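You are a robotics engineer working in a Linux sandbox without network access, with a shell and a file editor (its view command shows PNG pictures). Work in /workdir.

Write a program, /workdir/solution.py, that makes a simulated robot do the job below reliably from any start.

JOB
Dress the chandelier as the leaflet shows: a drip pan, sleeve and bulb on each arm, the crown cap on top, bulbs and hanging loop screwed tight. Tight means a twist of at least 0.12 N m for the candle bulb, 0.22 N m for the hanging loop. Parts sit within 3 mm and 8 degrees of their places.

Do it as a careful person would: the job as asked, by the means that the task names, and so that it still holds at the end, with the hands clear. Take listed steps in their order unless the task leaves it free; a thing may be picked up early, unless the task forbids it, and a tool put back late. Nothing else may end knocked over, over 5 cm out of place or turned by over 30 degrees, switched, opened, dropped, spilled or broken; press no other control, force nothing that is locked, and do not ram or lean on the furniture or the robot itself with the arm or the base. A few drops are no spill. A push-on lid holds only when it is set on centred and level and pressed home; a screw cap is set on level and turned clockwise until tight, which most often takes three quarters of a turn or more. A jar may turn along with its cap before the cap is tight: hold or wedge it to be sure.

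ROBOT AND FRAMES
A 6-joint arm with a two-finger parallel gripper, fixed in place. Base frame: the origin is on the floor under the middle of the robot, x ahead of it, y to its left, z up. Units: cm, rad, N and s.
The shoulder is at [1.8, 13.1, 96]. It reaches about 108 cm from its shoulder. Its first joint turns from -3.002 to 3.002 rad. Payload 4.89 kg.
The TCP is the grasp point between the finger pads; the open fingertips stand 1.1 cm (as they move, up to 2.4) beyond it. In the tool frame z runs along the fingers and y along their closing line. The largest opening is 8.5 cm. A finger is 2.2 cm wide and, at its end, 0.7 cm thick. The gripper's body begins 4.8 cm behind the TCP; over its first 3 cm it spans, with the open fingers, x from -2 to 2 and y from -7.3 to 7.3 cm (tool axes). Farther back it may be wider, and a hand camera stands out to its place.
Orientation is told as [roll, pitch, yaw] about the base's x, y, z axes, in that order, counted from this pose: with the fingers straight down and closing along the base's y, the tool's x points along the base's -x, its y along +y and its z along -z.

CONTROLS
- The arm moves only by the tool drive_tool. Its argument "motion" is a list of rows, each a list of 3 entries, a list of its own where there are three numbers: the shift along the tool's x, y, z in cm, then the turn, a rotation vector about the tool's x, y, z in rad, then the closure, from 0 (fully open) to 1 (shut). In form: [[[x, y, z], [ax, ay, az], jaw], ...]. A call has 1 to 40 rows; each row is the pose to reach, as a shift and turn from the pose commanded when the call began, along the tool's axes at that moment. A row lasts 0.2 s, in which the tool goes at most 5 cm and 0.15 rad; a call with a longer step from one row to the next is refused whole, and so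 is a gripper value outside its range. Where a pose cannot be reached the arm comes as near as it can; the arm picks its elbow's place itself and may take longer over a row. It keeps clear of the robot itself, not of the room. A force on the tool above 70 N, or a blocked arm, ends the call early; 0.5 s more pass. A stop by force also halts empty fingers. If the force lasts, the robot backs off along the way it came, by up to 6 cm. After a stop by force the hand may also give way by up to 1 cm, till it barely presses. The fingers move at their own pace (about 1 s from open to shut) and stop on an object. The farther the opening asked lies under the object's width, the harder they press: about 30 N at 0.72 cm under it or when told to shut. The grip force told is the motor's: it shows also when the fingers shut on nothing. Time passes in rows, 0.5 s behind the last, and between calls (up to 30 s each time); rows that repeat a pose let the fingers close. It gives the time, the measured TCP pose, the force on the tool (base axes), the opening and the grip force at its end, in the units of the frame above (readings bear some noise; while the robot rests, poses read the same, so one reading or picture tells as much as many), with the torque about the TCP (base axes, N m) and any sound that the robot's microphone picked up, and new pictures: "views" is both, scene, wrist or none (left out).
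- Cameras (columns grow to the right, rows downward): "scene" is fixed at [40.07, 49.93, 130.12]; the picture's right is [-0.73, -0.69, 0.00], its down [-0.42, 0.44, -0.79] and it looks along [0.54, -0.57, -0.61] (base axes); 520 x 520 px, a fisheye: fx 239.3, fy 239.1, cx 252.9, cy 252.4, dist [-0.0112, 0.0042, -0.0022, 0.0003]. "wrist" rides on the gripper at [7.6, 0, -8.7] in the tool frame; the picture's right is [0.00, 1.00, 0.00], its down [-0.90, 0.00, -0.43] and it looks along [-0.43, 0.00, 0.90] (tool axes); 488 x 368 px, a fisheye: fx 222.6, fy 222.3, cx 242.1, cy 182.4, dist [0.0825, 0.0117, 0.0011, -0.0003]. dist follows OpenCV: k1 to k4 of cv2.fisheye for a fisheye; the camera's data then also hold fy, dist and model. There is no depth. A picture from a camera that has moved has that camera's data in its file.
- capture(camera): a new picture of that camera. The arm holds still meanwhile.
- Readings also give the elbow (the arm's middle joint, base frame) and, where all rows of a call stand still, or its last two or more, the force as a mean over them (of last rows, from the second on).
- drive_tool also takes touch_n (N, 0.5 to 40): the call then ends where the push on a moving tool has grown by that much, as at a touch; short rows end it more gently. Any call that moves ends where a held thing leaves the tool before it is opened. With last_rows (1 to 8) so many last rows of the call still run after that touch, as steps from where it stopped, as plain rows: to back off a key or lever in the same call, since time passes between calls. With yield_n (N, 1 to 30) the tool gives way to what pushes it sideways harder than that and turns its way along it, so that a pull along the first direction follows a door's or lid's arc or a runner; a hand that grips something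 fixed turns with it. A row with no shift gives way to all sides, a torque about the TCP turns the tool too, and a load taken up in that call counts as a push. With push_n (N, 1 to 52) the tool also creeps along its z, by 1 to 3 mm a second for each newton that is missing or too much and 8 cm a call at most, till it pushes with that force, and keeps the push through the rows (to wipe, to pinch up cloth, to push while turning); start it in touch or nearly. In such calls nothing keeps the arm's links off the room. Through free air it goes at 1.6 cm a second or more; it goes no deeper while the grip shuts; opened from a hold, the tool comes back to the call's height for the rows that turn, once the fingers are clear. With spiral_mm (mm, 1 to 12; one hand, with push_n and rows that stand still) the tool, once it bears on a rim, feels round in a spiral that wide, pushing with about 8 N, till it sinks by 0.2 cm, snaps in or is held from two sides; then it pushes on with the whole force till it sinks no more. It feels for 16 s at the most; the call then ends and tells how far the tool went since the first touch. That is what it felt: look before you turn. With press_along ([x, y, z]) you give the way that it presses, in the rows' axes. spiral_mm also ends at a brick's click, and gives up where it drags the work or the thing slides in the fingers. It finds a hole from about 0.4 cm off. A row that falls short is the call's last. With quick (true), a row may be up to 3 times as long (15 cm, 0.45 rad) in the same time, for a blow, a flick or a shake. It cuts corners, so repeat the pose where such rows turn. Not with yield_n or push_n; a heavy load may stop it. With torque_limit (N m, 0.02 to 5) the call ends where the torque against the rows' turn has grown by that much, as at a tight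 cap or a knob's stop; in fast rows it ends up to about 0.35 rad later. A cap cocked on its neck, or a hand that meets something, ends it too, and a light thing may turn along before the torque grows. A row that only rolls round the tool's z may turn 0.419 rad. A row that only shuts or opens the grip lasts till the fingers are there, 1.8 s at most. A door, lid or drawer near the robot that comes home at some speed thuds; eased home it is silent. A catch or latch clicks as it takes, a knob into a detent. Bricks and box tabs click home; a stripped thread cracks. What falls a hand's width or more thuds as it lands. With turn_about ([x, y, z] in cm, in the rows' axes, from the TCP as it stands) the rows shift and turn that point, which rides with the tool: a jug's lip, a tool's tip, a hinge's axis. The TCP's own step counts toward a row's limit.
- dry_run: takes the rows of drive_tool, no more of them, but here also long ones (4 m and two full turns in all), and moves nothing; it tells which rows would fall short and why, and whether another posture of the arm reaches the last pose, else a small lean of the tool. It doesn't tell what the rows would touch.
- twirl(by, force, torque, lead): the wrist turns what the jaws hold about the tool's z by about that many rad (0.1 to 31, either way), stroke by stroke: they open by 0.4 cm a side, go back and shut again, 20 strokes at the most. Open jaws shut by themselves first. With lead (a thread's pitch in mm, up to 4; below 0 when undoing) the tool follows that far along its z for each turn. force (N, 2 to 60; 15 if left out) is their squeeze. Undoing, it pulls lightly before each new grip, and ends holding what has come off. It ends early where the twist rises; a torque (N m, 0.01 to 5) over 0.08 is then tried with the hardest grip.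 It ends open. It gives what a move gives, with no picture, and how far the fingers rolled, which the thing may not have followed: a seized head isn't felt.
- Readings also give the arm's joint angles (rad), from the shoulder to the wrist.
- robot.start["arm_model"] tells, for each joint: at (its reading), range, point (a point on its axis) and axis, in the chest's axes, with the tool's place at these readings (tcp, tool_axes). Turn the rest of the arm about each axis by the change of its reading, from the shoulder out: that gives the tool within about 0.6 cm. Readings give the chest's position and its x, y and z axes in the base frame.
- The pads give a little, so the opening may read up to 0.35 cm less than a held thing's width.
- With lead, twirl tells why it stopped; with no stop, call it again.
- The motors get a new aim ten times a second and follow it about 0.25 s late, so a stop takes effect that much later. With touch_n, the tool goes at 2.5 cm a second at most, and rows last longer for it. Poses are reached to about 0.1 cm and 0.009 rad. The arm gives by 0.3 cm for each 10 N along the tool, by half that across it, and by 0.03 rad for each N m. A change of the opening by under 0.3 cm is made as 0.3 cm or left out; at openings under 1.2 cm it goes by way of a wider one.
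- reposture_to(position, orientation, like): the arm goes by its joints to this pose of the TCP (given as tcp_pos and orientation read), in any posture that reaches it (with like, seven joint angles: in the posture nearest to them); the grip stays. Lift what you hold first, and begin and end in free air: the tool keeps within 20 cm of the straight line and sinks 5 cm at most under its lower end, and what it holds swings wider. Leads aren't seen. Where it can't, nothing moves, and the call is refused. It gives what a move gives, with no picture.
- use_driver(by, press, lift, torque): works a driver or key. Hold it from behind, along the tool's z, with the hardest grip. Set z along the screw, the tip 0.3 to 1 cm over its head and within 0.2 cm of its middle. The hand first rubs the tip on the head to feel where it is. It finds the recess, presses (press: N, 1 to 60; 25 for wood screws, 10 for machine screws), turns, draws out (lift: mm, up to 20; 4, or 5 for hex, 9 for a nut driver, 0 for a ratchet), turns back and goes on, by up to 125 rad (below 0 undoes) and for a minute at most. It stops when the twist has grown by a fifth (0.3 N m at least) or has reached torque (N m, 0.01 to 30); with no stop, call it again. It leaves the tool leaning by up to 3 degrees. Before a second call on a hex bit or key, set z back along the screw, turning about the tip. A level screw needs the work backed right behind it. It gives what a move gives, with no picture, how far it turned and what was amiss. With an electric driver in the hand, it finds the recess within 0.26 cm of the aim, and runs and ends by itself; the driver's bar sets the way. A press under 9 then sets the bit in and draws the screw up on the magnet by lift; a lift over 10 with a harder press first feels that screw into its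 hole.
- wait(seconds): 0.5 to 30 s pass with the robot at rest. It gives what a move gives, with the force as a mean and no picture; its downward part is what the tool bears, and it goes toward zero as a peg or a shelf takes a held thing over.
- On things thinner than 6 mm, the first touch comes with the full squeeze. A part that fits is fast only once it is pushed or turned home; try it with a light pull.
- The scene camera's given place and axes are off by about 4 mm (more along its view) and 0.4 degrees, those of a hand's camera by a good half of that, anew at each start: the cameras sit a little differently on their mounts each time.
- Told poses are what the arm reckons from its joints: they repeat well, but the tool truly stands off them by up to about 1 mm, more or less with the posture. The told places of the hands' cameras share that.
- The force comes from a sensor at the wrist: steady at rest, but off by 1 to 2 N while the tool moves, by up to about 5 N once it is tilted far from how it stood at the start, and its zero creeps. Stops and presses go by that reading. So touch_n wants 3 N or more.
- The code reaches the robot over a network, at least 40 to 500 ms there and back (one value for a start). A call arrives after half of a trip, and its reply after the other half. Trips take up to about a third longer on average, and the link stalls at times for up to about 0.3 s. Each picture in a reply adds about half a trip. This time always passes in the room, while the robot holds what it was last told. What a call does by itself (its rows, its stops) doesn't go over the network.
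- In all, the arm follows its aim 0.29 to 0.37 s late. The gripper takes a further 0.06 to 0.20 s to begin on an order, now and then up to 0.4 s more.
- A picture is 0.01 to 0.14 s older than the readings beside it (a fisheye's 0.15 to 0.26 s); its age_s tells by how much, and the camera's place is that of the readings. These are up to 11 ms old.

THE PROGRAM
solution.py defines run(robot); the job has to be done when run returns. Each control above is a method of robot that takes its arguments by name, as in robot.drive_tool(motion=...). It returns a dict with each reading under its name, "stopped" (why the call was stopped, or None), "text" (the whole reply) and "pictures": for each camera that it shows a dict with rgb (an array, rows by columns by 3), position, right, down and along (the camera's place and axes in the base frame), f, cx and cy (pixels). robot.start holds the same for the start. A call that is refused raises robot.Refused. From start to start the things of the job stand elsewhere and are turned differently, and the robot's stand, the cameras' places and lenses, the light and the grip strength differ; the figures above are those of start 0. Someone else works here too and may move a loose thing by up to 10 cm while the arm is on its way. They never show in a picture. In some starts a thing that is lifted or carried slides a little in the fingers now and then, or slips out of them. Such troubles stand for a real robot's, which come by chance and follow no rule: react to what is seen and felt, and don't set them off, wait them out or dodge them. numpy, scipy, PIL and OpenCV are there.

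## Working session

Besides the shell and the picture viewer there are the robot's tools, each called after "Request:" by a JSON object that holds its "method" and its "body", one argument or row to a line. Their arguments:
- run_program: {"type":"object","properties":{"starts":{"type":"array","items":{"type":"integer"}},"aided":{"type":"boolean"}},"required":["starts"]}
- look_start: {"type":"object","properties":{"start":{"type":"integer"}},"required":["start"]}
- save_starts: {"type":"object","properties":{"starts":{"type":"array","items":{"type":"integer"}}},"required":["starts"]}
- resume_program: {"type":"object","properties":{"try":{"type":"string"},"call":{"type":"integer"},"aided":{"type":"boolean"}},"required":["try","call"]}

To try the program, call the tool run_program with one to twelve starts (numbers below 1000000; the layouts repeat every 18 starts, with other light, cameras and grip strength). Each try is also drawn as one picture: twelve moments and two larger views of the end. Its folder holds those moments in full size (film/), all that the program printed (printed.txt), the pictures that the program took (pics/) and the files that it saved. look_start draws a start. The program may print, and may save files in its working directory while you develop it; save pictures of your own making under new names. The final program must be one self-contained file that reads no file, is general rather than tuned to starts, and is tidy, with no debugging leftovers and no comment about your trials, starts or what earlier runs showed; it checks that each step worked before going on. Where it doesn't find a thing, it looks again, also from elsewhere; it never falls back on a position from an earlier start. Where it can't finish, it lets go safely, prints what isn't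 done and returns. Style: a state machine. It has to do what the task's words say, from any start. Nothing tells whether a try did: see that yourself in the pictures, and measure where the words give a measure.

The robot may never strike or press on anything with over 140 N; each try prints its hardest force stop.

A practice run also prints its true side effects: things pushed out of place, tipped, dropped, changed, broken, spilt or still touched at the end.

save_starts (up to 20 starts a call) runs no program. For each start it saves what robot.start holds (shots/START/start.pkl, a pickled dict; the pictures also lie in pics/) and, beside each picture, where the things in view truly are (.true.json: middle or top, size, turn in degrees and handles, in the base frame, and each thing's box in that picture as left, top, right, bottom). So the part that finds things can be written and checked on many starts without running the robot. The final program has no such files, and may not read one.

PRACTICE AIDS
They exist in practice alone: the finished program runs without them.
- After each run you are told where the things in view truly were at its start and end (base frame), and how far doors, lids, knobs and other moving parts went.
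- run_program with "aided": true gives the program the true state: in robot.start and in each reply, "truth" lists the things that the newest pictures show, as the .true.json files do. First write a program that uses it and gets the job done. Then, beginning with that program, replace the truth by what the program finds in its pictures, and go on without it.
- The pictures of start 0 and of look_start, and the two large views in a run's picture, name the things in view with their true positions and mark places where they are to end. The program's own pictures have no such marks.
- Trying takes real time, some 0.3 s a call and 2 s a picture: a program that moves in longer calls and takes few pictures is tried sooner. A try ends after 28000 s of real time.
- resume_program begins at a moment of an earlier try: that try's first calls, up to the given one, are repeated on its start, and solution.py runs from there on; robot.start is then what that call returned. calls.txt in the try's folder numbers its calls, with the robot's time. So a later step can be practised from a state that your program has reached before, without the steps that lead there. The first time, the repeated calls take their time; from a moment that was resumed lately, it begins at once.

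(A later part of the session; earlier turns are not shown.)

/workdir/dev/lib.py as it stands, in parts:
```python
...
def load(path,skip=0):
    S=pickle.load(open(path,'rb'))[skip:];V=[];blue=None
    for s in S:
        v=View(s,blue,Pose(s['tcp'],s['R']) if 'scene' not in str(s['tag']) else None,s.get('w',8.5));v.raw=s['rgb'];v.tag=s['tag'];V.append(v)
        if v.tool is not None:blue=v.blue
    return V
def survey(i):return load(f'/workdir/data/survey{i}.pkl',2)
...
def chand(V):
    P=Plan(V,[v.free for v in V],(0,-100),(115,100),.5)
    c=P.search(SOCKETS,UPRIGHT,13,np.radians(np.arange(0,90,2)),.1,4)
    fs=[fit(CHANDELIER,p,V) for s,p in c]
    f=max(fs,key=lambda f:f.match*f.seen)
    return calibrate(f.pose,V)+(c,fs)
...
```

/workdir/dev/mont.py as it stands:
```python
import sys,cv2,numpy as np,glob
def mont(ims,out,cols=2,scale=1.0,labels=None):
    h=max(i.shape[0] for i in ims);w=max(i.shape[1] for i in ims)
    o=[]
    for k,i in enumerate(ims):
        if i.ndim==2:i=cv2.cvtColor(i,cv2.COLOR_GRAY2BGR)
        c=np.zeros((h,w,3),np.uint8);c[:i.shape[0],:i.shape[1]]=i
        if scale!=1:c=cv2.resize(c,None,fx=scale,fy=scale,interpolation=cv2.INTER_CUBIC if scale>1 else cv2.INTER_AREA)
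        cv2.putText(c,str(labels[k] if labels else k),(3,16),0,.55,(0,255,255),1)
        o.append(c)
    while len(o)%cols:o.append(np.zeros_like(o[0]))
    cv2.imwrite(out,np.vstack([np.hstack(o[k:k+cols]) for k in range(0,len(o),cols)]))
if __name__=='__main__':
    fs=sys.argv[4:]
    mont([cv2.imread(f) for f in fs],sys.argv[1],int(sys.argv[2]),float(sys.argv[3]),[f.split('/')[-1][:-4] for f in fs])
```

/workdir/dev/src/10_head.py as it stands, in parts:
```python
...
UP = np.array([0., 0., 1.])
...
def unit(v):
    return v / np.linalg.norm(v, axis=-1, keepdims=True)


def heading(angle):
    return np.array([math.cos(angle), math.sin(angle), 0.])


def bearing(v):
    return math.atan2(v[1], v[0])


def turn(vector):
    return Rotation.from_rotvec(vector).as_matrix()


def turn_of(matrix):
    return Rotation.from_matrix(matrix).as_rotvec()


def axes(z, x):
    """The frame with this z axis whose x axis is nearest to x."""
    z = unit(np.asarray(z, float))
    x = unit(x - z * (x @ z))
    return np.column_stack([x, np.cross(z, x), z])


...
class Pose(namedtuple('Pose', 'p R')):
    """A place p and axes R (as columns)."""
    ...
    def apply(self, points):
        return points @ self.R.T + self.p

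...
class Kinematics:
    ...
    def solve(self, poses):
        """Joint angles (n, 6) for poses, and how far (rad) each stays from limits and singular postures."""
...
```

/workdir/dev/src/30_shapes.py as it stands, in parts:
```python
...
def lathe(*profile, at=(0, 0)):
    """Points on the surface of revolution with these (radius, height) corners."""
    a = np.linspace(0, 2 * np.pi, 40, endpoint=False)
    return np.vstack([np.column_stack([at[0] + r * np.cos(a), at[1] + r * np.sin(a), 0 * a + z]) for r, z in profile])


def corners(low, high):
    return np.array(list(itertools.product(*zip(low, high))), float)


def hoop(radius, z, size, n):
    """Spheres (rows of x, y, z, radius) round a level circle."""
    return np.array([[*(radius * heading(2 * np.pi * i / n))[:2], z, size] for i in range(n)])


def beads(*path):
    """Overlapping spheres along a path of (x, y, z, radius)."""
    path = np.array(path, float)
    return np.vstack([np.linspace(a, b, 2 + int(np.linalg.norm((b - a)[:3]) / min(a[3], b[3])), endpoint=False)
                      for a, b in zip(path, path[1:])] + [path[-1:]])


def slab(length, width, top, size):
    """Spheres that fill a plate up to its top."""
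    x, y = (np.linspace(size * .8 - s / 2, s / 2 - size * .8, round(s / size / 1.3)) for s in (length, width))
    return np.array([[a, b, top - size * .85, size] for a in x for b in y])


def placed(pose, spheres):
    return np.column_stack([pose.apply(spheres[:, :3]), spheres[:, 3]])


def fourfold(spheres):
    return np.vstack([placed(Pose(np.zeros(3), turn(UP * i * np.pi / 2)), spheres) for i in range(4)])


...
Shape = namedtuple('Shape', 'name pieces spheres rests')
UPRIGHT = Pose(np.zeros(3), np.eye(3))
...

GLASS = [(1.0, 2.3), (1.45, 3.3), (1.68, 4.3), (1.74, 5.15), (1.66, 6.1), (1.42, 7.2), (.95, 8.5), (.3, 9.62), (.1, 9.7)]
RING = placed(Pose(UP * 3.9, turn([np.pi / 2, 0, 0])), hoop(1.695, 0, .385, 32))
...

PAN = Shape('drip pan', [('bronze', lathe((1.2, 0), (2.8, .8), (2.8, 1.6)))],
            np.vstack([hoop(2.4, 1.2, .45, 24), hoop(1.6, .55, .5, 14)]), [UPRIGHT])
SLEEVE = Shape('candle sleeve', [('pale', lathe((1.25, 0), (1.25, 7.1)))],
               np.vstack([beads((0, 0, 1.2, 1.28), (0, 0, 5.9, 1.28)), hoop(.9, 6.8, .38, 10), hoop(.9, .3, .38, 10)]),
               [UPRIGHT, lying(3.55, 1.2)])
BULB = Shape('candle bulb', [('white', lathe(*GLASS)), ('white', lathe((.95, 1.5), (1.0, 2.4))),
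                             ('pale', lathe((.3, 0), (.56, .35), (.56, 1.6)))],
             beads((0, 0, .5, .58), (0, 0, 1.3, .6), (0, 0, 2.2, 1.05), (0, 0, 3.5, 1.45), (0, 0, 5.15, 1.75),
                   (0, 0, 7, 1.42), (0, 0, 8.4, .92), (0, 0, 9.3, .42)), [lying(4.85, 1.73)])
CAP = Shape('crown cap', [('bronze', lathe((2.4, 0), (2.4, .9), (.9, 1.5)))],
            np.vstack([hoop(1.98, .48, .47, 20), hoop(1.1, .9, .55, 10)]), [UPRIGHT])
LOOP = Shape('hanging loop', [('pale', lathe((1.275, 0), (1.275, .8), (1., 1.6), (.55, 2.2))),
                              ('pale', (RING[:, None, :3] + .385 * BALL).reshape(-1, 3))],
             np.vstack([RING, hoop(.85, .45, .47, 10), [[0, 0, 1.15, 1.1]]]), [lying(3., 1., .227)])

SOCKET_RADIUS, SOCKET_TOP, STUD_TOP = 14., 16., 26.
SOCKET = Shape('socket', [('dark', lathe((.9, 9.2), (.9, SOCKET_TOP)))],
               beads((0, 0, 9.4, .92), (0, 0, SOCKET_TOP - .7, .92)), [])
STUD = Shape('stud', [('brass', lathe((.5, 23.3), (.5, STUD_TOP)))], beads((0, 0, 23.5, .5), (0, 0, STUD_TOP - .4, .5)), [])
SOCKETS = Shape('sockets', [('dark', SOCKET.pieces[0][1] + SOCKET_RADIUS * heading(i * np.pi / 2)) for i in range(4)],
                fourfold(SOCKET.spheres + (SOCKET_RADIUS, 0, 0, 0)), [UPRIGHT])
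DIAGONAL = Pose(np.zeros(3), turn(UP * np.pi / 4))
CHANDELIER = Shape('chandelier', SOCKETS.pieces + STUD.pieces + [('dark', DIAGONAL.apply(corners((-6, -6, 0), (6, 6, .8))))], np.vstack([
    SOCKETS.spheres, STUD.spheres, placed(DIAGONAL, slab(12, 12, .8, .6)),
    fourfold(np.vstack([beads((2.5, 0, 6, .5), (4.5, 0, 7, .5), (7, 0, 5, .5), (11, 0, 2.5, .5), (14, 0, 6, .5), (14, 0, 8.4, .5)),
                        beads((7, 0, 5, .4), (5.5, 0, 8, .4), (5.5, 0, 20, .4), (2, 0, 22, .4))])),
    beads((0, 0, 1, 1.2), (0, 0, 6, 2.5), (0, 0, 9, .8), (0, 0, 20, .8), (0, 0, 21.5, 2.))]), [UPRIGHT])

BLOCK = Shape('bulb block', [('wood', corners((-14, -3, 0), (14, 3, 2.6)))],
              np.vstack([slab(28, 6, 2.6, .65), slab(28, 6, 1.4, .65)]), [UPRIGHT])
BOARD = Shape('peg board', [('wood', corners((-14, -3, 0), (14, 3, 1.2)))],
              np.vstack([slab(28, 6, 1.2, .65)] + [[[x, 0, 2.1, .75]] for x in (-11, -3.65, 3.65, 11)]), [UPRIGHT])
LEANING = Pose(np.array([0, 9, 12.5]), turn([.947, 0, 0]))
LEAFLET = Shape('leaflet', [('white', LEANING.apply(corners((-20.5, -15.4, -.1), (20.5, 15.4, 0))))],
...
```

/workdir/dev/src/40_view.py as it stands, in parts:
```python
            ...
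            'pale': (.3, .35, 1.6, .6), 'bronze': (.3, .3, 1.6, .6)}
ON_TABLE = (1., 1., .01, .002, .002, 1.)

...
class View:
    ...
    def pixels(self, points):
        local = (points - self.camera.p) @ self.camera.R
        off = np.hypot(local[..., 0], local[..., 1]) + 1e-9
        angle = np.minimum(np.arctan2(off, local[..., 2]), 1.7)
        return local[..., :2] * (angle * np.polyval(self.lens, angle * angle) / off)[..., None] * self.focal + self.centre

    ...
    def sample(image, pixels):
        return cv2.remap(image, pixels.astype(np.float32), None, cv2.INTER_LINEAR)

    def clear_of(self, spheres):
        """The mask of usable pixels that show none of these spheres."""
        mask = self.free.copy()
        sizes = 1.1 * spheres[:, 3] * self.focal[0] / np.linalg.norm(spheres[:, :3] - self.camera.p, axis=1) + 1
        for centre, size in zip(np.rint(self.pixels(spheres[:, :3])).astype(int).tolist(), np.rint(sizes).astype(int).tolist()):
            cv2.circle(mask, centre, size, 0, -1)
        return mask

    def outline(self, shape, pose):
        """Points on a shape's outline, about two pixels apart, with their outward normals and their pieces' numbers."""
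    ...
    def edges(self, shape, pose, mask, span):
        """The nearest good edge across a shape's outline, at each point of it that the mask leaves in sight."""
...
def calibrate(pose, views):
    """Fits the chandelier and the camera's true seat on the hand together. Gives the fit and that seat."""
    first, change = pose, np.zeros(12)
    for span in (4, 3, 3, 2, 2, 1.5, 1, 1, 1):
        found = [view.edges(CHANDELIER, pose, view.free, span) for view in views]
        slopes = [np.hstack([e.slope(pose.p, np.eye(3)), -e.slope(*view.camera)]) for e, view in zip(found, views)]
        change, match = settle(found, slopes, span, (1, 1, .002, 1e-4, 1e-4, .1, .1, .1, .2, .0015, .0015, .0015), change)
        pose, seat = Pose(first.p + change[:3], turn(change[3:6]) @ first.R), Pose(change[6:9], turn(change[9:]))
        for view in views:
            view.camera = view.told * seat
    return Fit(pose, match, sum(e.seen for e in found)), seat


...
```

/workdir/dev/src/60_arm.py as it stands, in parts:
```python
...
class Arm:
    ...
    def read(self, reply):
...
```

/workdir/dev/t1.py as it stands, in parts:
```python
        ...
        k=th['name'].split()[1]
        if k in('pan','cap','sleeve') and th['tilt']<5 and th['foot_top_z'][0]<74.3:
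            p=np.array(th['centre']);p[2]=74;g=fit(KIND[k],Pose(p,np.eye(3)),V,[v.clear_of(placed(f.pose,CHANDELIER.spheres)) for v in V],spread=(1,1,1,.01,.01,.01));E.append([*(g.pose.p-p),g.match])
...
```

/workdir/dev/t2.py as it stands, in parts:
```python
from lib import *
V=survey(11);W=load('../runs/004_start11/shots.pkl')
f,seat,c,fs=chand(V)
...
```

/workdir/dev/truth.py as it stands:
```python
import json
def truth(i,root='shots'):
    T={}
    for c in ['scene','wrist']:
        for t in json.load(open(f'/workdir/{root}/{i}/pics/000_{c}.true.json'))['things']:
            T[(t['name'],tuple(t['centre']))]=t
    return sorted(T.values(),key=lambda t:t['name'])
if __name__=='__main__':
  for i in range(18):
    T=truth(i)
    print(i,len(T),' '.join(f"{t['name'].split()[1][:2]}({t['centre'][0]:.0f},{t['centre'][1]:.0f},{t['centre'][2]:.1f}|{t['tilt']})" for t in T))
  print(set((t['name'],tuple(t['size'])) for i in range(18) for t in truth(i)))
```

View /workdir/dev/m.png

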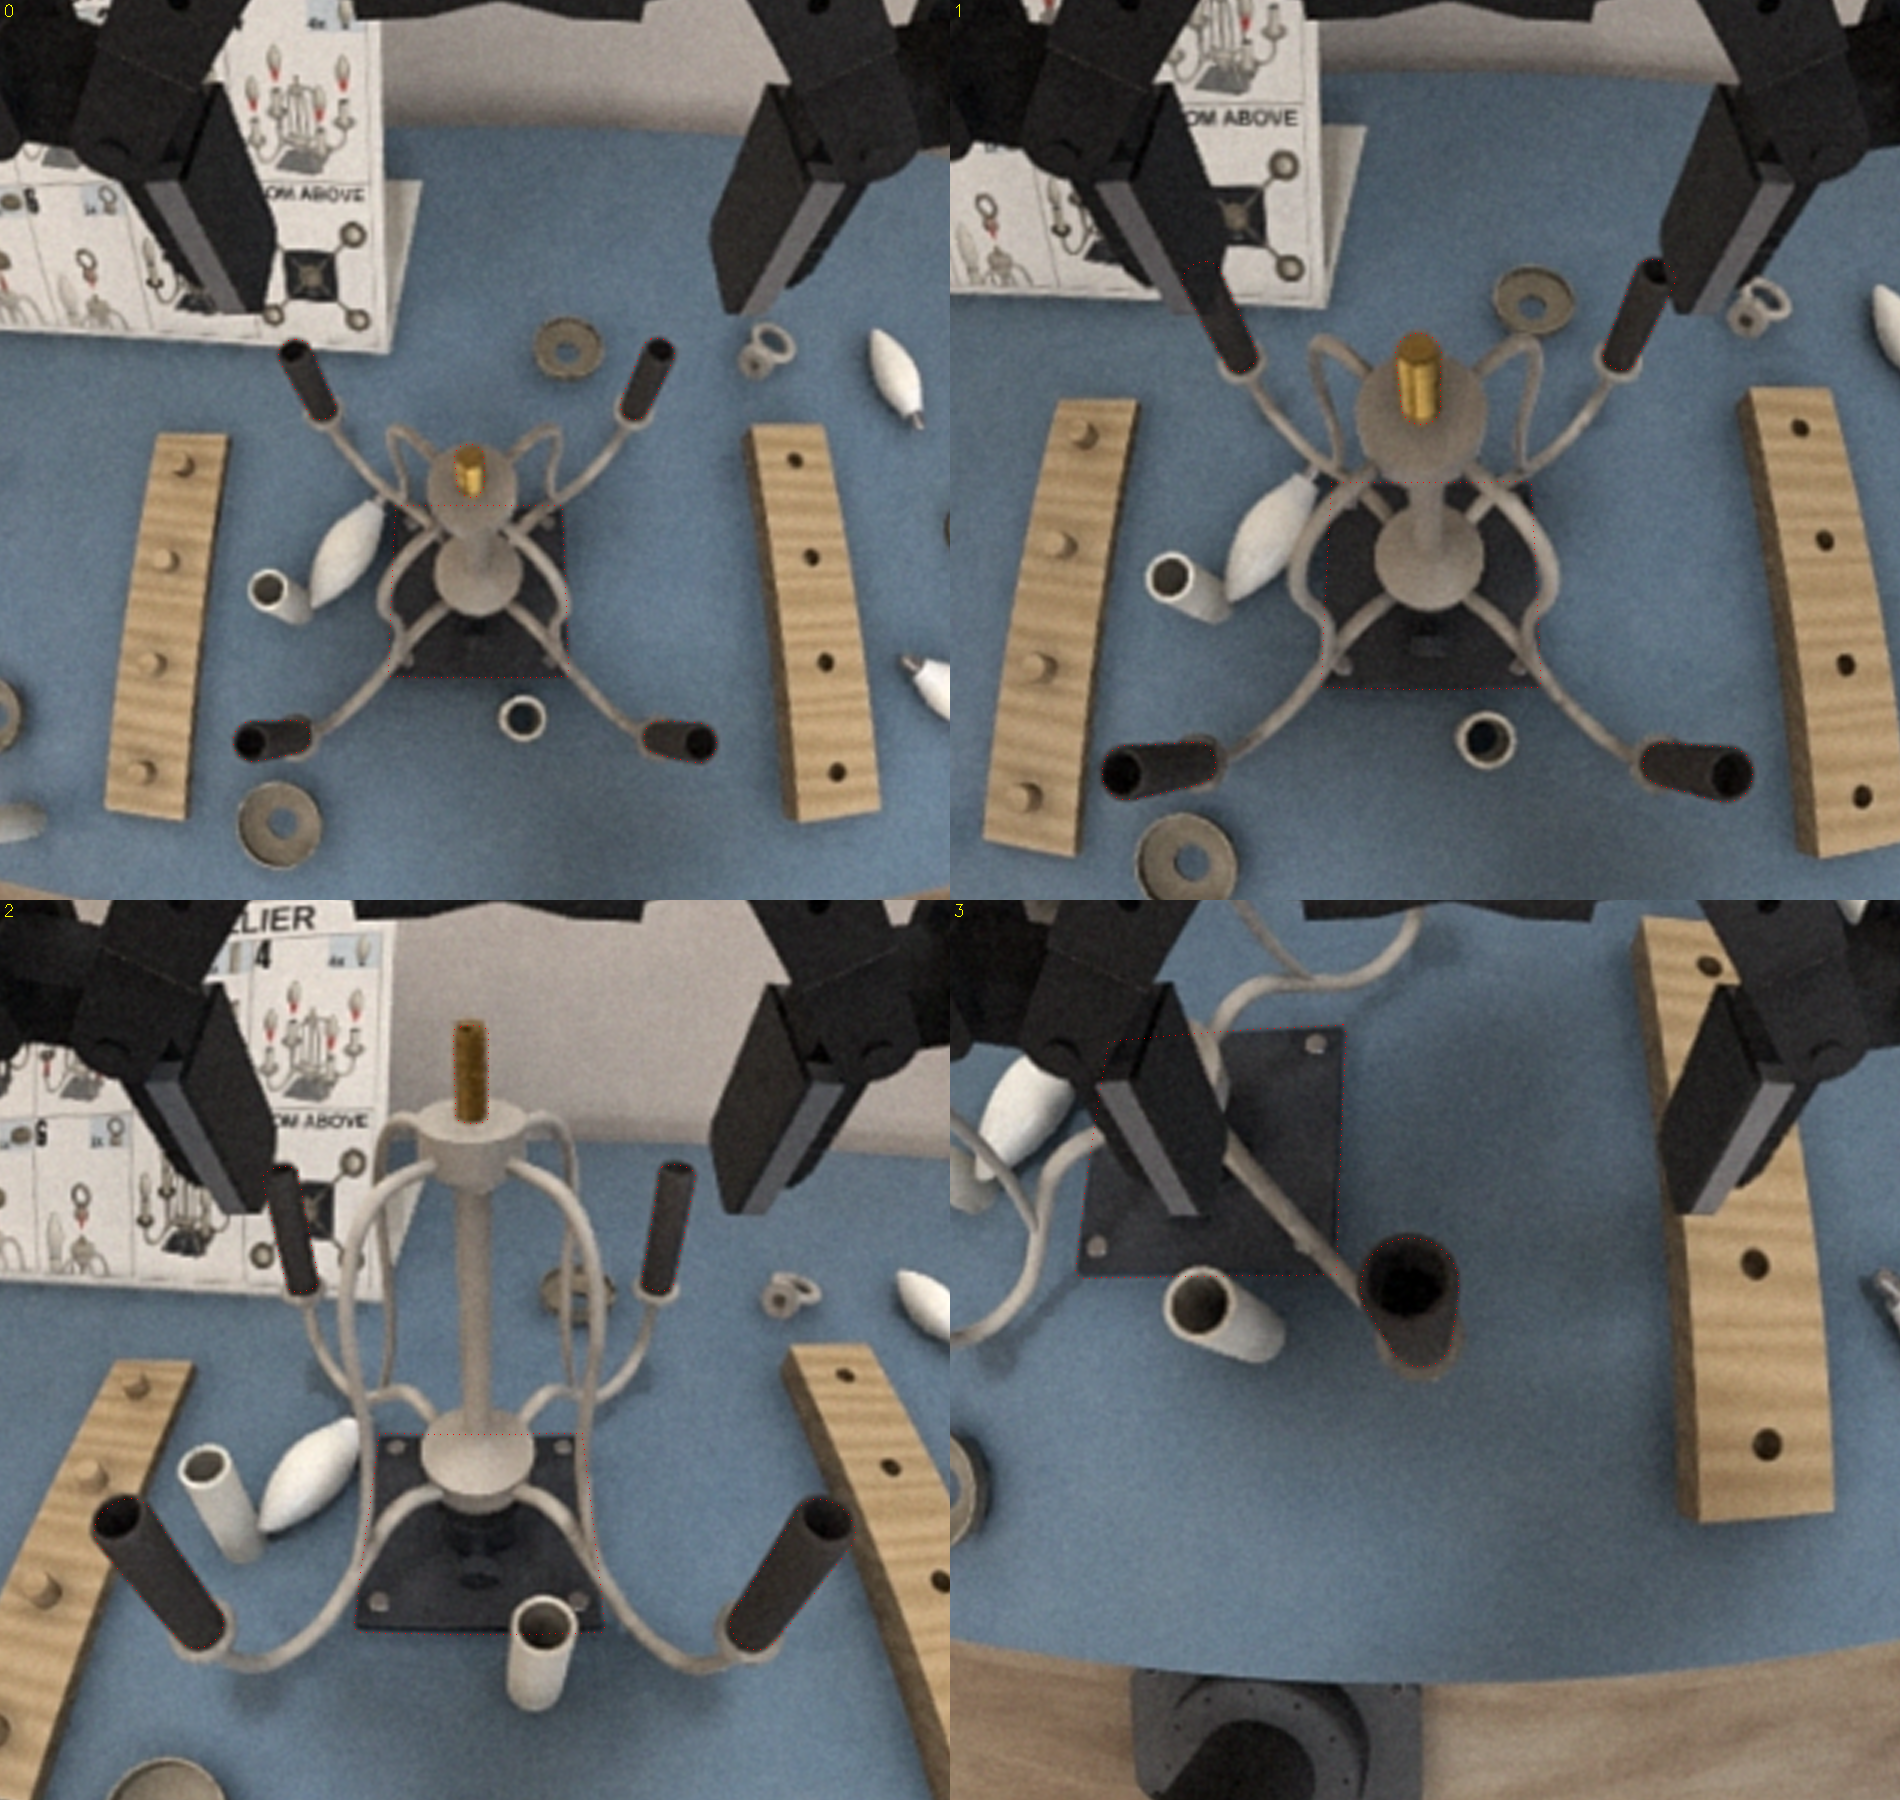

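```bash
cd /workdir/dev; cat > bundle.py <<'E'
from lib import *
from scipy.optimize import least_squares
from scipy.sparse import lil_matrix
P0=dict(sr=14,st=16,sb=9.2,sq=.9,ut=26,ub=23.3,uq=.5,ft=.8,fh=6,pr=2.8,pl=.8,ph=1.6,cr=2.4,ch=.9,vr=1.25,vh=7.1)
def shapes(P):
    ch=[('dark',lathe((P['sq'],P['sb']),(P['sq'],P['st']))+P['sr']*heading(i*np.pi/2)) for i in range(4)]+[('brass',lathe((P['uq'],P['ub']),(P['uq'],P['ut']))),('dark',DIAGONAL.apply(corners((-P['fh'],-P['fh'],0),(P['fh'],P['fh'],P['ft']))))]
    return dict(ch=CHANDELIER._replace(pieces=ch),pan=PAN._replace(pieces=[('bronze',lathe((1.2,0),(P['pr'],P['pl']),(P['pr'],P['ph'])))]),
      cap=CAP._replace(pieces=[('bronze',lathe((P['cr'],0),(P['cr'],P['ch']),(.9,1.5)))]),sleeve=SLEEVE._replace(pieces=[('pale',lathe((P['vr'],0),(P['vr'],P['vh'])))]))
def sides(piece,eye):
    local=(piece-eye)@axes(piece.mean(0)-eye,np.array([1,.1,.01]));s=piece[cv2.convexHull((local[:,:2]/local[:,2:]).astype(np.float32),returnPoints=False)[:,0]]-eye
    return unit(np.cross(np.roll(s,-1,0),s))
D=[];ids=[0,2,4,7,8,10,11,13,14,15]
for i in ids:
    V=survey(i);f,seat,_,_=chand(V)
    if i==11:
        V+=load('../runs/004_start11/shots.pkl')[3:]
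    T=[(t['name'].split()[1],np.array([*t['centre'][:2],74.])) for t in truth(i) if t['name'].split()[1] in('pan','cap','sleeve') and t['tilt']<5 and t['foot_top_z'][0]<74.3]
    D.append((V,T,f.pose))
    for v in V:v.m=v.clear_of(placed(f.pose,CHANDELIER.spheres))
    D[-1]+=(np.array([*seat.p,*turn_of(seat.R),0,0,0,0,0,0]),)
x=np.concatenate([list(P0.values())]+[d[3] for d in D]);n=len(P0)
def state(x,j):
    y=x[n+12*j:n+12*j+12];V,T,c,_=D[j]
    return Pose(y[:3],turn(y[3:6])),[('ch',Pose(np.array([*(c.p[:2]+y[6:8]),74+y[11]]),turn(UP*(bearing(c.R[:,0])+y[8]))))]+[(k,Pose(p+y[9:12],np.eye(3))) for k,p in T]
for it,span in enumerate((2,1.2)):
    Sh=shapes(dict(zip(P0,x)));M=[]
    for j,(V,T,c,_) in enumerate(D):
        seat,things=state(x,j)
        for v in V:
            v.camera=v.told*seat
            for a,(k,pose) in enumerate(things):
                for b,pc in enumerate(Sh[k].pieces):
                    e=v.edges(Sh[k]._replace(pieces=[pc]),pose,v.free if k=='ch' else v.m,span)
                    ok=(e.good>.5)&(abs(e.offset)<1.5*span)
                    if ok.sum()<14 or np.linalg.norm(e.points[0]-v.camera.p)>54:continue
                    X=e.points+e.normals/(e.normals**2).sum(1,keepdims=True)*e.offset[:,None]
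                    M.append((j,v,a,b,(unit(X-v.camera.p)@v.camera.R)[ok][::2]))
    def res(x):
        Sh=shapes(dict(zip(P0,x)));St=[state(x,j) for j in range(len(D))];out=[]
        for j,v,a,b,r in M:
            cam=v.told*St[j][0];k,pose=St[j][1][a]
            out.append((r@cam.R.T@sides(pose.apply(Sh[k].pieces[b][1]),cam.p).T).max(1)*222)
        return np.concatenate(out+[(x[n:].reshape(-1,12)/np.array([.25,.25,.3,.004,.004,.004,9,9,9,.07,.07,.05])*.9).ravel()])
    for _ in range(2):
        r=res(x);J=np.zeros((len(r),len(x)),np.float32);own=np.concatenate([np.full(len(m[4]),m[0]) for m in M]+[np.repeat(np.arange(len(D)),12)])
        for k in range(n):
            y=x.copy();y[k]+=.01;J[:,k]=(res(y)-r)/.01
        for k in range(12):
            h=3e-4 if k in(3,4,5,8) else .01;y=x.copy();y[n+k::12]+=h;J[np.arange(len(r)),n+12*own+k]=(res(y)-r)/h
        w=1/(1+(r/.6)**2)*.1;w[-12*len(D):]=1
        H=(J.T*w)@J;x=x-np.linalg.solve(H+1e-6*np.eye(len(x)),(J.T*w)@r)
        print(len(M),np.median(abs(r)),{k:round(float(a),3) for k,a in zip(P0,x)},flush=True)
print(np.sqrt(np.diag(np.linalg.inv(H)))[:n]);Y=x[n:].reshape(-1,12).copy();Y[:,3:6]*=1000;print(Y)
pickle.dump({i:x[n+12*j:n+12*j+12] for j,i in enumerate(ids)},open('../data/seats.pkl','wb'))
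E
time python3 bundle.py
```

```text
717 0.33913422647788705 {'sr': 14.006, 'st': 15.895, 'sb': 8.85, 'sq': 0.896, 'ut': 25.935, 'ub': 23.292, 'uq': 0.478, 'ft': 0.622, 'fh': 6.015, 'pr': 2.789, 'pl': 0.825, 'ph': 1.549, 'cr': 2.351, 'ch': 0.928, 'vr': 1.255, 'vh': 7.008}
717 0.26835091541048595 {'sr': 14.007, 'st': 15.866, 'sb': 8.759, 'sq': 0.897, 'ut': 25.922, 'ub': 23.276, 'uq': 0.47, 'ft': 0.565, 'fh': 6.021, 'pr': 2.788, 'pl': 0.844, 'ph': 1.538, 'cr': 2.346, 'ch': 0.919, 'vr': 1.26, 'vh': 7.042}
722 0.22668245369065015 {'sr': 14.009, 'st': 15.861, 'sb': 8.739, 'sq': 0.897, 'ut': 25.915, 'ub': 23.279, 'uq': 0.465, 'ft': 0.542, 'fh': 6.025, 'pr': 2.794, 'pl': 0.886, 'ph': 1.531, 'cr': 2.355, 'ch': 0.893, 'vr': 1.26, 'vh': 7.175}
722 0.21332118726423194 {'sr': 14.008, 'st': 15.864, 'sb': 8.734, 'sq': 0.897, 'ut': 25.915, 'ub': 23.285, 'uq': 0.464, 'ft': 0.535, 'fh': 6.026, 'pr': 2.801, 'pl': 0.947, 'ph': 1.527, 'cr': 2.359, 'ch': 0.882, 'vr': 1.259, 'vh': 7.194}
[0.014 0.069 0.079 0.011 0.172 0.246 0.049 0.097 0.021 0.019 0.092 0.071 0.029 0.109 0.013 0.082]
[[ 0.136  0.05   0.38  -2.28  -1.199  2.134  0.013  0.07   0.     0.002 -0.034  0.009]
 [ 0.071  0.096  0.143 -1.524 -0.534 -0.606  0.046  0.016  0.001 -0.008 -0.024  0.003]
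 [ 0.109 -0.04  -0.073 -1.601 -1.31   3.214  0.022 -0.054 -0.     0.016  0.051 -0.   ]
 [ 0.111  0.153  0.103 -1.26  -0.297  1.645 -0.004 -0.046 -0.     0.016  0.009  0.001]
 [ 0.223  0.121 -0.36  -2.106  1.392  0.807  0.123 -0.018  0.    -0.063  0.006 -0.011]
 [-0.024 -0.001  0.578 -1.002 -1.225  0.632 -0.091  0.02  -0.     0.02   0.017  0.015]
 [ 0.113  0.005 -0.116 -3.588  2.653  3.368 -0.023 -0.009 -0.     0.048 -0.007  0.023]
 [-0.02  -0.064 -0.25   0.879 -2.253  2.911  0.019 -0.112 -0.001 -0.013  0.032 -0.005]
 [-0.013  0.191  0.045 -1.565 -0.913  1.104  0.114 -0.109 -0.    -0.003  0.013 -0.002]
 [-0.1    0.052  0.014 -2.037 -0.208 -0.758  0.031 -0.09  -0.    -0.011  0.025  0.   ]]
real	0m18.761s
user	0m18.300s
sys	0m1.071s
```

```bash
cd /workdir/dev; python3 - <<'E'
s=open('src/30_shapes.py').read()
s=s.replace("14., 16., 26.","14., 15.88, 25.92").replace("lathe((.9, 9.2), (.9, SOCKET_TOP))","lathe((.9, 8.78), (.9, SOCKET_TOP))").replace("lathe((.5, 23.3), (.5, STUD_TOP))","lathe((.47, 23.3), (.47, STUD_TOP))")
s=s.replace("(6, 6, .8)","(6, 6, .6)").replace("(2.8, .8), (2.8, 1.6)","(2.8, .88), (2.8, 1.55)").replace("(2.4, 0), (2.4, .9), (.9, 1.5)","(2.36, 0), (2.36, .9), (.9, 1.5)").replace("(1.25, 0), (1.25, 7.1)","(1.26, 0), (1.26, 7.12)")
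open('src/30_shapes.py','w').write(s)
s=open('src/40_view.py').read()
s=s.replace("(1, 1, .002, 1e-4, 1e-4, .1,","(1, 1, 1e-4, 1e-6, 1e-6, .1,").replace("ON_TABLE = (1., 1., .01, .002, .002, 1.)","ON_TABLE = (1., 1., .005, 1e-4, 1e-4, 1.)")
open('src/40_view.py','w').write(s)
E
cat >> lib.py <<'E'
def rect(v,o,u,w,ur,wr,res=.03,grid=1):
    a,b=np.meshgrid(np.arange(*ur,res),np.arange(wr[1],wr[0],-res))
    im=cv2.remap(v.raw[:,:,::-1].copy(),v.pixels(o+a[...,None]*u+b[...,None]*w).astype(np.float32),None,cv2.INTER_CUBIC)
    f=lambda x,y:(int(round((x-ur[0])/res)),int(round((wr[1]-y)/res)))
    for x in np.arange(math.ceil(ur[0]),ur[1],grid):
        for y in np.arange(math.ceil(wr[0]),wr[1],grid):cv2.circle(im,f(x,y),1,(0,0,255) if x%5==0 or y%5==0 else (0,255,255),-1)
    return im,f
E
cat > t2.py <<'E'
from lib import *
V=survey(11);W=load('../runs/004_start11/shots.pkl')
f,seat,c,fs=chand(V)
f,seat=calibrate(f.pose,V+W[3:8]+W[18:22]);print(f,seat.p,turn_of(seat.R)*1000)
for v in W:v.camera=v.told*seat
pickle.dump((f.pose.p,f.pose.R,seat.p,seat.R),open('/tmp/c11.pkl','wb'))
c=[]
for j,v in enumerate(V+W):
  for k in range(4):
    u=f.pose.R@heading(k*np.pi/2);n=np.cross(u,UP);pts=f.pose.p+np.array([u*7+UP*5,u*12+UP*3,u*14+UP*8,u*5+UP*20,UP*6])
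    if v.sample(v.free,v.pixels(pts)[None]).all():
        d=v.camera.p-pts[0];c.append((abs(unit(d)@n)/np.linalg.norm(d),j,k))
c.sort(reverse=True);print(c[:6]);ims=[]
for _,j,k in c[:3]:
    im,g=rect((V+W)[j],f.pose.p,f.pose.R@heading(k*np.pi/2),UP,(-4,16.5),(-1,27),.033)
    for s in CHANDELIER.spheres:
        if abs(s[1])<.01 and s[0]>=0:cv2.circle(im,g(s[0],s[2]),int(s[3]/.033),(0,255,0),1)
    ims.append(im)
mont(ims,'m.png',3,1)
E
python3 t2.py
```

```text
Fit(pose=Pose(p=array([ 61.613, -14.973,  74.   ]), R=array([[ 0.707, -0.707,  0.   ],
       [ 0.707,  0.707,  0.   ],
       [-0.   , -0.   ,  1.   ]])), match=np.float64(0.7253069372952149), seen=np.float64(11.536412789740115)) [ 0.173  0.078 -0.073] [-1.919  2.571  2.916]
[(np.float64(0.014643065946822496), 19, 1), (np.float64(0.014086430100788756), 19, 2), (np.float64(0.01227220003812746), 3, 0), (np.float64(0.011878428965994213), 0, 1), (np.float64(0.01113826883678892), 0, 3), (np.float64(0.010530153051918099), 19, 3)]
```

View /workdir/dev/m.png

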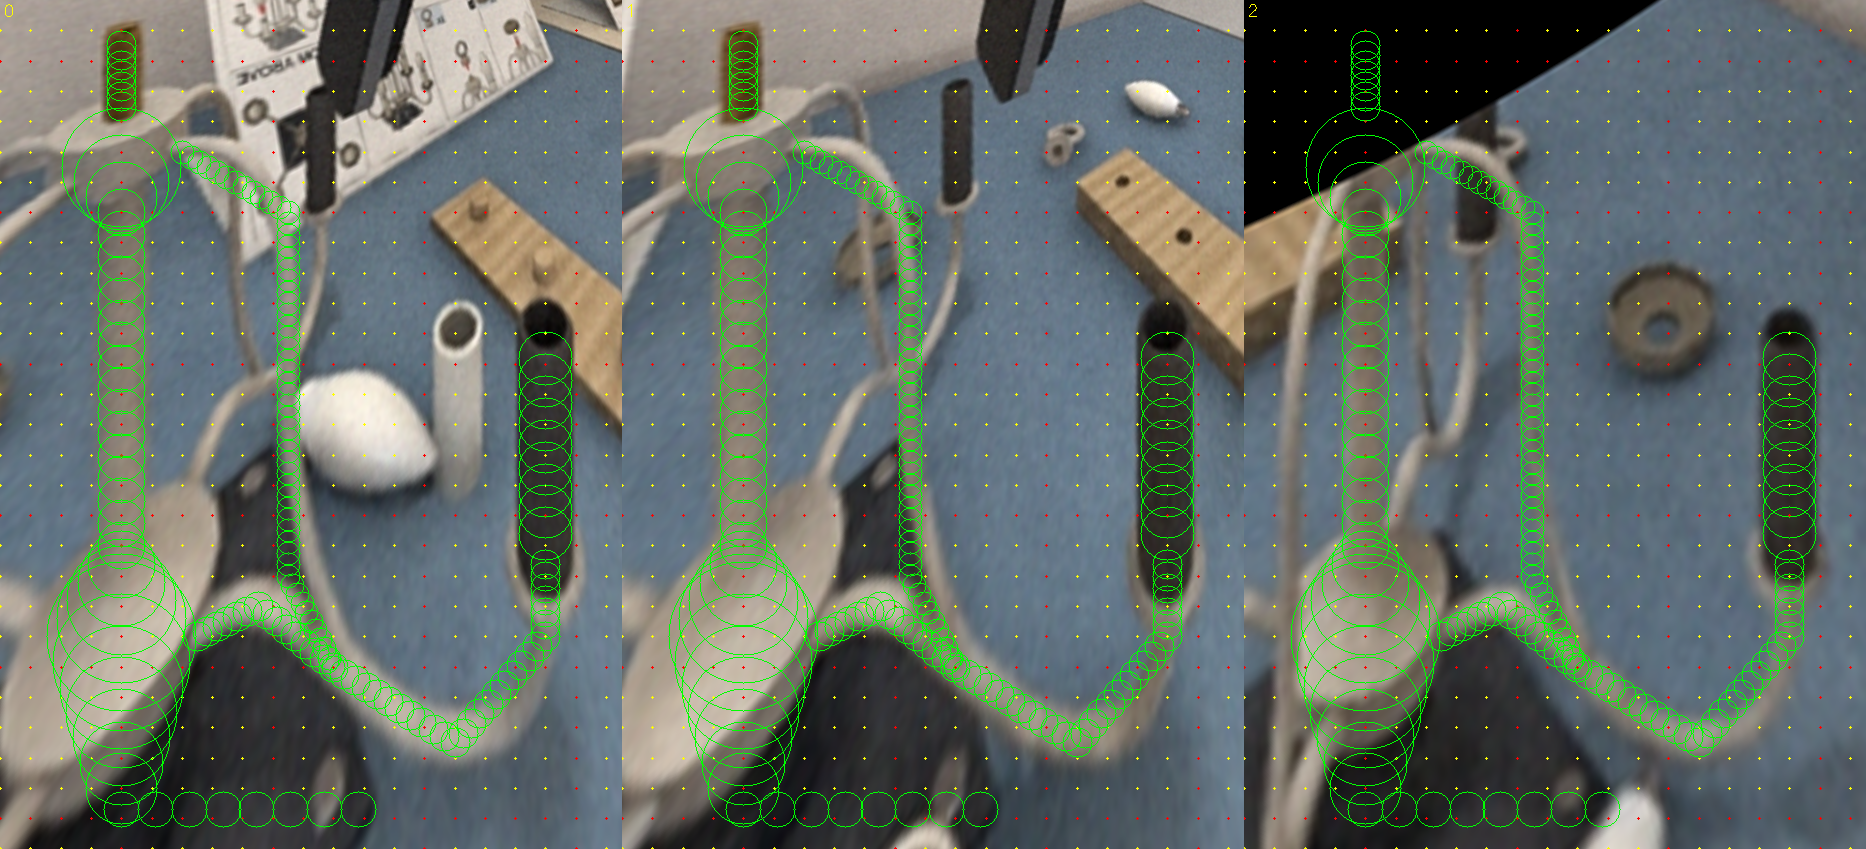

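```bash
cd /workdir/dev; python3 - <<'E'
s=open('src/30_shapes.py').read()
a=s.index("DIAGONAL =");b=s.index("BLOCK =")
s=s[:a]+'''DIAGONAL = Pose(np.zeros(3), turn(UP * np.pi / 4))
ARM = [(2.4, 6), (3.4, 7), (4.65, 7.3), (5.7, 6.5), (8.2, 3.7), (9.5, 2.75), (11, 2.35), (12.5, 2.9), (13.4, 4.2), (14, 6.3), (14, 8)]
WIRE = [(7.4, 4.9), (6.5, 7.85), (5.9, 11.1), (5.4, 18.1), (4.9, 20.4), (3.75, 21.7), (2.3, 22.1)]
BRANCH = np.vstack([beads(*((r, 0, z, .48) for r, z in ARM)), beads(*((r, 0, z, .45) for r, z in WIRE)),
                    hoop(.8, 8.4, .45, 8) + (SOCKET_RADIUS, 0, 0, 0)])
STEM = np.vstack([beads((0, 0, 1, 1.7), (0, 0, 6, 2.1)), hoop(2, 7.4, .7, 14), beads((0, 0, 8, .9), (0, 0, 21, .9)),
                  hoop(1.3, 22.5, .85, 10), hoop(1.3, 21.6, .85, 10)])
CHANDELIER = Shape('chandelier', SOCKETS.pieces + STUD.pieces + [('dark', DIAGONAL.apply(corners((-6, -6, 0), (6, 6, .6))))],
                   np.vstack([SOCKETS.spheres, STUD.spheres, fourfold(BRANCH), STEM, placed(DIAGONAL, slab(12, 12, .85, .6))]),
                   [UPRIGHT])

'''+s[b:]
open('src/30_shapes.py','w').write(s)
E
cat > t3.py <<'E'
from lib import *
W=load('../runs/004_start11/shots.pkl');cp,cR,sp,sR=pickle.load(open('/tmp/c11.pkl','rb'))
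for v in W:v.camera=v.told*Pose(sp,sR)
ims=[]
for S,c,vs in((BULB,(52.1,-56.7),(12,13)),(BULB,(52.2,-48.9),(12,13)),(LOOP,(80.9,-39.0),(8,9))):
    V=[W[k] for k in vs]
    fs=[fit(S,Pose(np.array([*c,74.]),turn(UP*a))*S.rests[0],V,spread=(1,1,.2,.1,.1,1)) for a in np.arange(24)*np.pi/12]
    f=max(fs,key=lambda f:f.match);print(f.pose.apply(UP*(4.85 if S is BULB else 3)),f.pose.R.T,f.match)
    for v in V:
        z=f.pose.R[:,2];u=unit(np.cross(z,f.pose.apply(UP*3)-v.camera.p))
        im,g=rect(v,f.pose.p,u,z,(-2.6,2.6),(-1.2,10.6),.016,.5)
        n=np.cross(u,z)
        for p in v.outline(S,f.pose)[0]:
            r=p-v.camera.p;q=v.camera.p+r*((f.pose.p-v.camera.p)@n)/(r@n)-f.pose.p;cv2.circle(im,g(q@u,q@z),1,(0,255,0),-1)
        ims.append(im)
mont(ims,'m.png',6,1)
E
python3 t3.py
```

```text
[ 52.209 -56.675  75.74 ] [[-0.584 -0.812  0.01 ]
 [ 0.038 -0.015  0.999]
 [-0.811  0.584  0.039]] 0.9260638174519754
[ 52.291 -48.884  75.718] [[ 0.782 -0.622  0.049]
 [-0.028  0.044  0.999]
 [-0.623 -0.782  0.017]] 0.9144238041435713
[ 80.861 -39.004  75.057] [[ 0.681  0.731  0.025]
 [ 0.168 -0.189  0.968]
 [ 0.712 -0.655 -0.251]] 0.7980120743441231
```

View /workdir/dev/m.png

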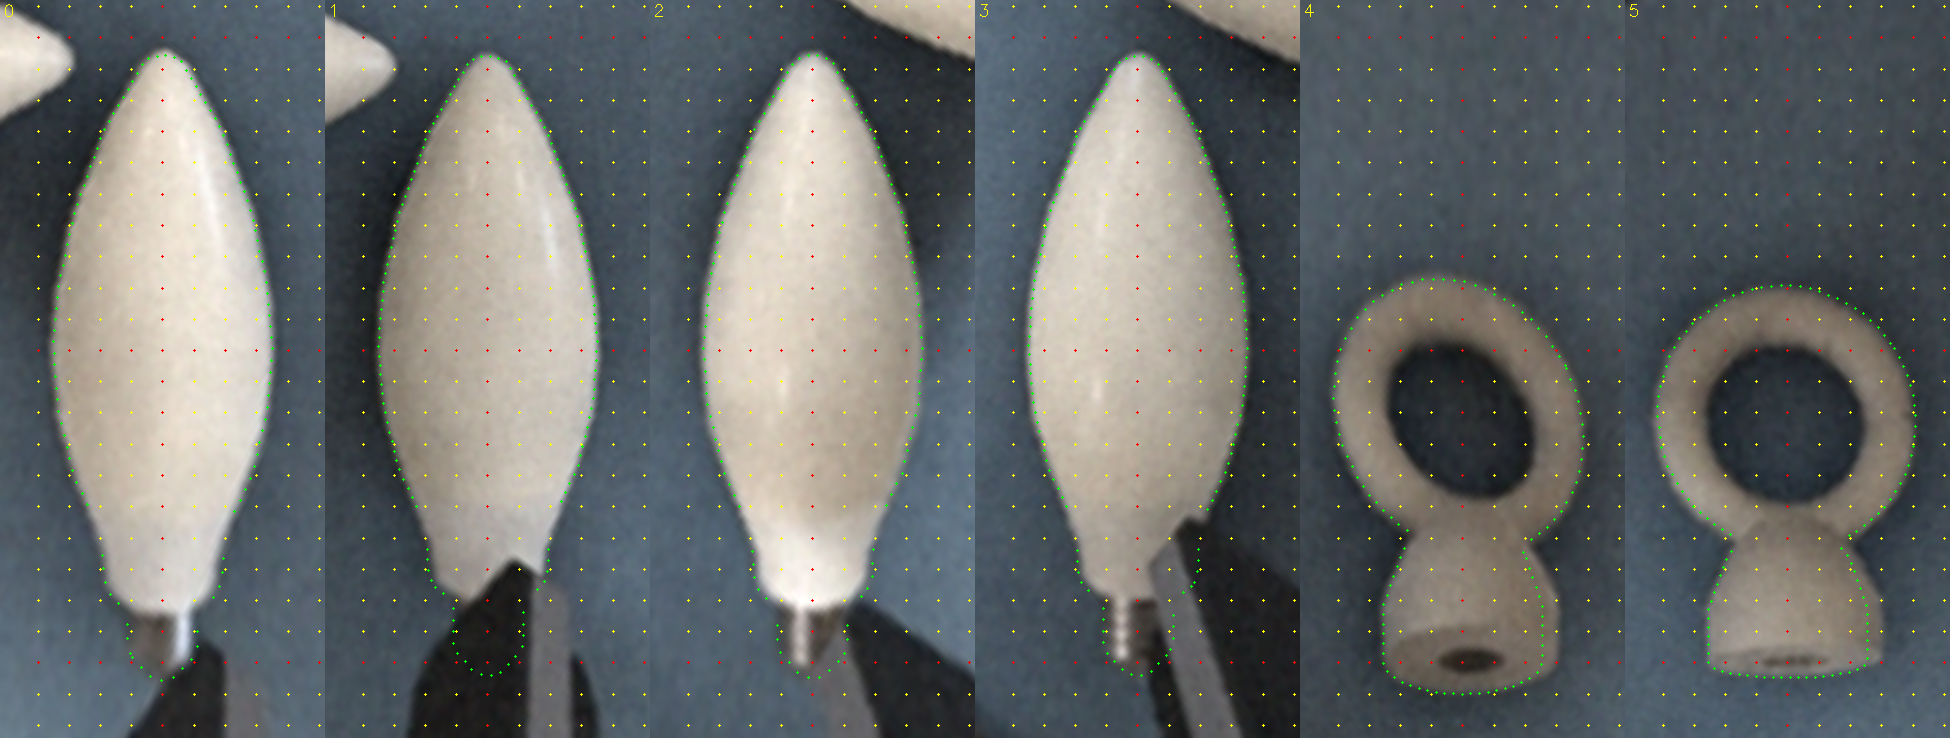

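```bash
cd /workdir/dev; python3 - <<'E'
s=open('src/30_shapes.py').read()
s=s.replace("lathe((1.275, 0), (1.275, .8), (1., 1.6), (.55, 2.2))","lathe((1.4, 0), (1.4, .9), (1.15, 1.55), (.7, 2.2))")
s=s.replace("hoop(.85, .45, .47, 10), [[0, 0, 1.15, 1.1]]","hoop(.97, .45, .47, 10), [[0, 0, 1.15, 1.2]]")
s=s.replace("GLASS = [(1.0, 2.3), (1.45, 3.3), (1.68, 4.3), (1.74, 5.15), (1.66, 6.1), (1.42, 7.2), (.95, 8.5), (.3, 9.62), (.1, 9.7)]","GLASS = [(.9, 2.2), (1.42, 3.3), (1.68, 4.3), (1.74, 5.15), (1.66, 6.1), (1.42, 7.2), (.92, 8.5), (.28, 9.6), (.1, 9.7)]")
s=s.replace("lathe((.95, 1.5), (1.0, 2.4))","lathe((.85, 1.5), (.9, 2.3))").replace("lathe((.3, 0), (.56, .35), (.56, 1.6))","lathe((.25, 0), (.53, .4), (.53, 1.6))")
open('src/30_shapes.py','w').write(s)
E
cat > t3.py <<'E'
from lib import *
W=load('../runs/004_start11/shots.pkl');cp,cR,sp,sR=pickle.load(open('/tmp/c11.pkl','rb'))
for v in W:v.camera=v.told*Pose(sp,sR)
ims=[]
for S,c,vs,show in((BULB,(52.1,-56.7),(10,11,12,13),(10,11)),(BULB,(52.2,-48.9),(10,11,12,13),(10,)),(BULB,(77.6,-50.2),(8,9,10,11),(9,)),(LOOP,(80.9,-39.0),(8,9),(8,9))):
    V=[W[k] for k in vs]
    fs=[fit(S,Pose(np.array([*c,74.]),turn(UP*a))*S.rests[0],V,spread=(1,1,.2,.1,.1,1)) for a in np.arange(24)*np.pi/12]
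    f=max(fs,key=lambda f:f.match);print(f.pose.apply(UP*(4.85 if S is BULB else 3)),f.pose.R.T,f.match)
    for v in [W[k] for k in show]:
        z=f.pose.R[:,2];u=unit(np.cross(z,f.pose.apply(UP*3)-v.camera.p))
        im,g=rect(v,f.pose.p,u,z,(-2.6,2.6),(-1.2,10.6),.016,.5)
        n=np.cross(u,z)
        for p in v.outline(S,f.pose)[0]:
            r=p-v.camera.p;q=v.camera.p+r*((f.pose.p-v.camera.p)@n)/(r@n)-f.pose.p;cv2.circle(im,g(q@u,q@z),1,(0,255,0),-1)
        ims.append(im)
mont(ims,'m.png',6,1)
E
python3 t3.py
```

```text
[ 52.204 -56.66   75.755] [[-0.581 -0.814  0.015]
 [ 0.019  0.005  1.   ]
 [-0.813  0.581  0.012]] 0.8419109472859192
[ 52.289 -48.895  75.706] [[ 0.782 -0.623 -0.011]
 [ 0.011 -0.004  1.   ]
 [-0.623 -0.782  0.004]] 0.8722250596967538
[ 77.625 -50.092  75.815] [[-0.212  0.977  0.018]
 [-0.03  -0.025  0.999]
 [ 0.977  0.212  0.035]] 0.856214636927372
[ 80.909 -38.985  74.995] [[ 0.707  0.707  0.018]
 [ 0.159 -0.184  0.97 ]
 [ 0.689 -0.683 -0.242]] 0.8477394273560563
```

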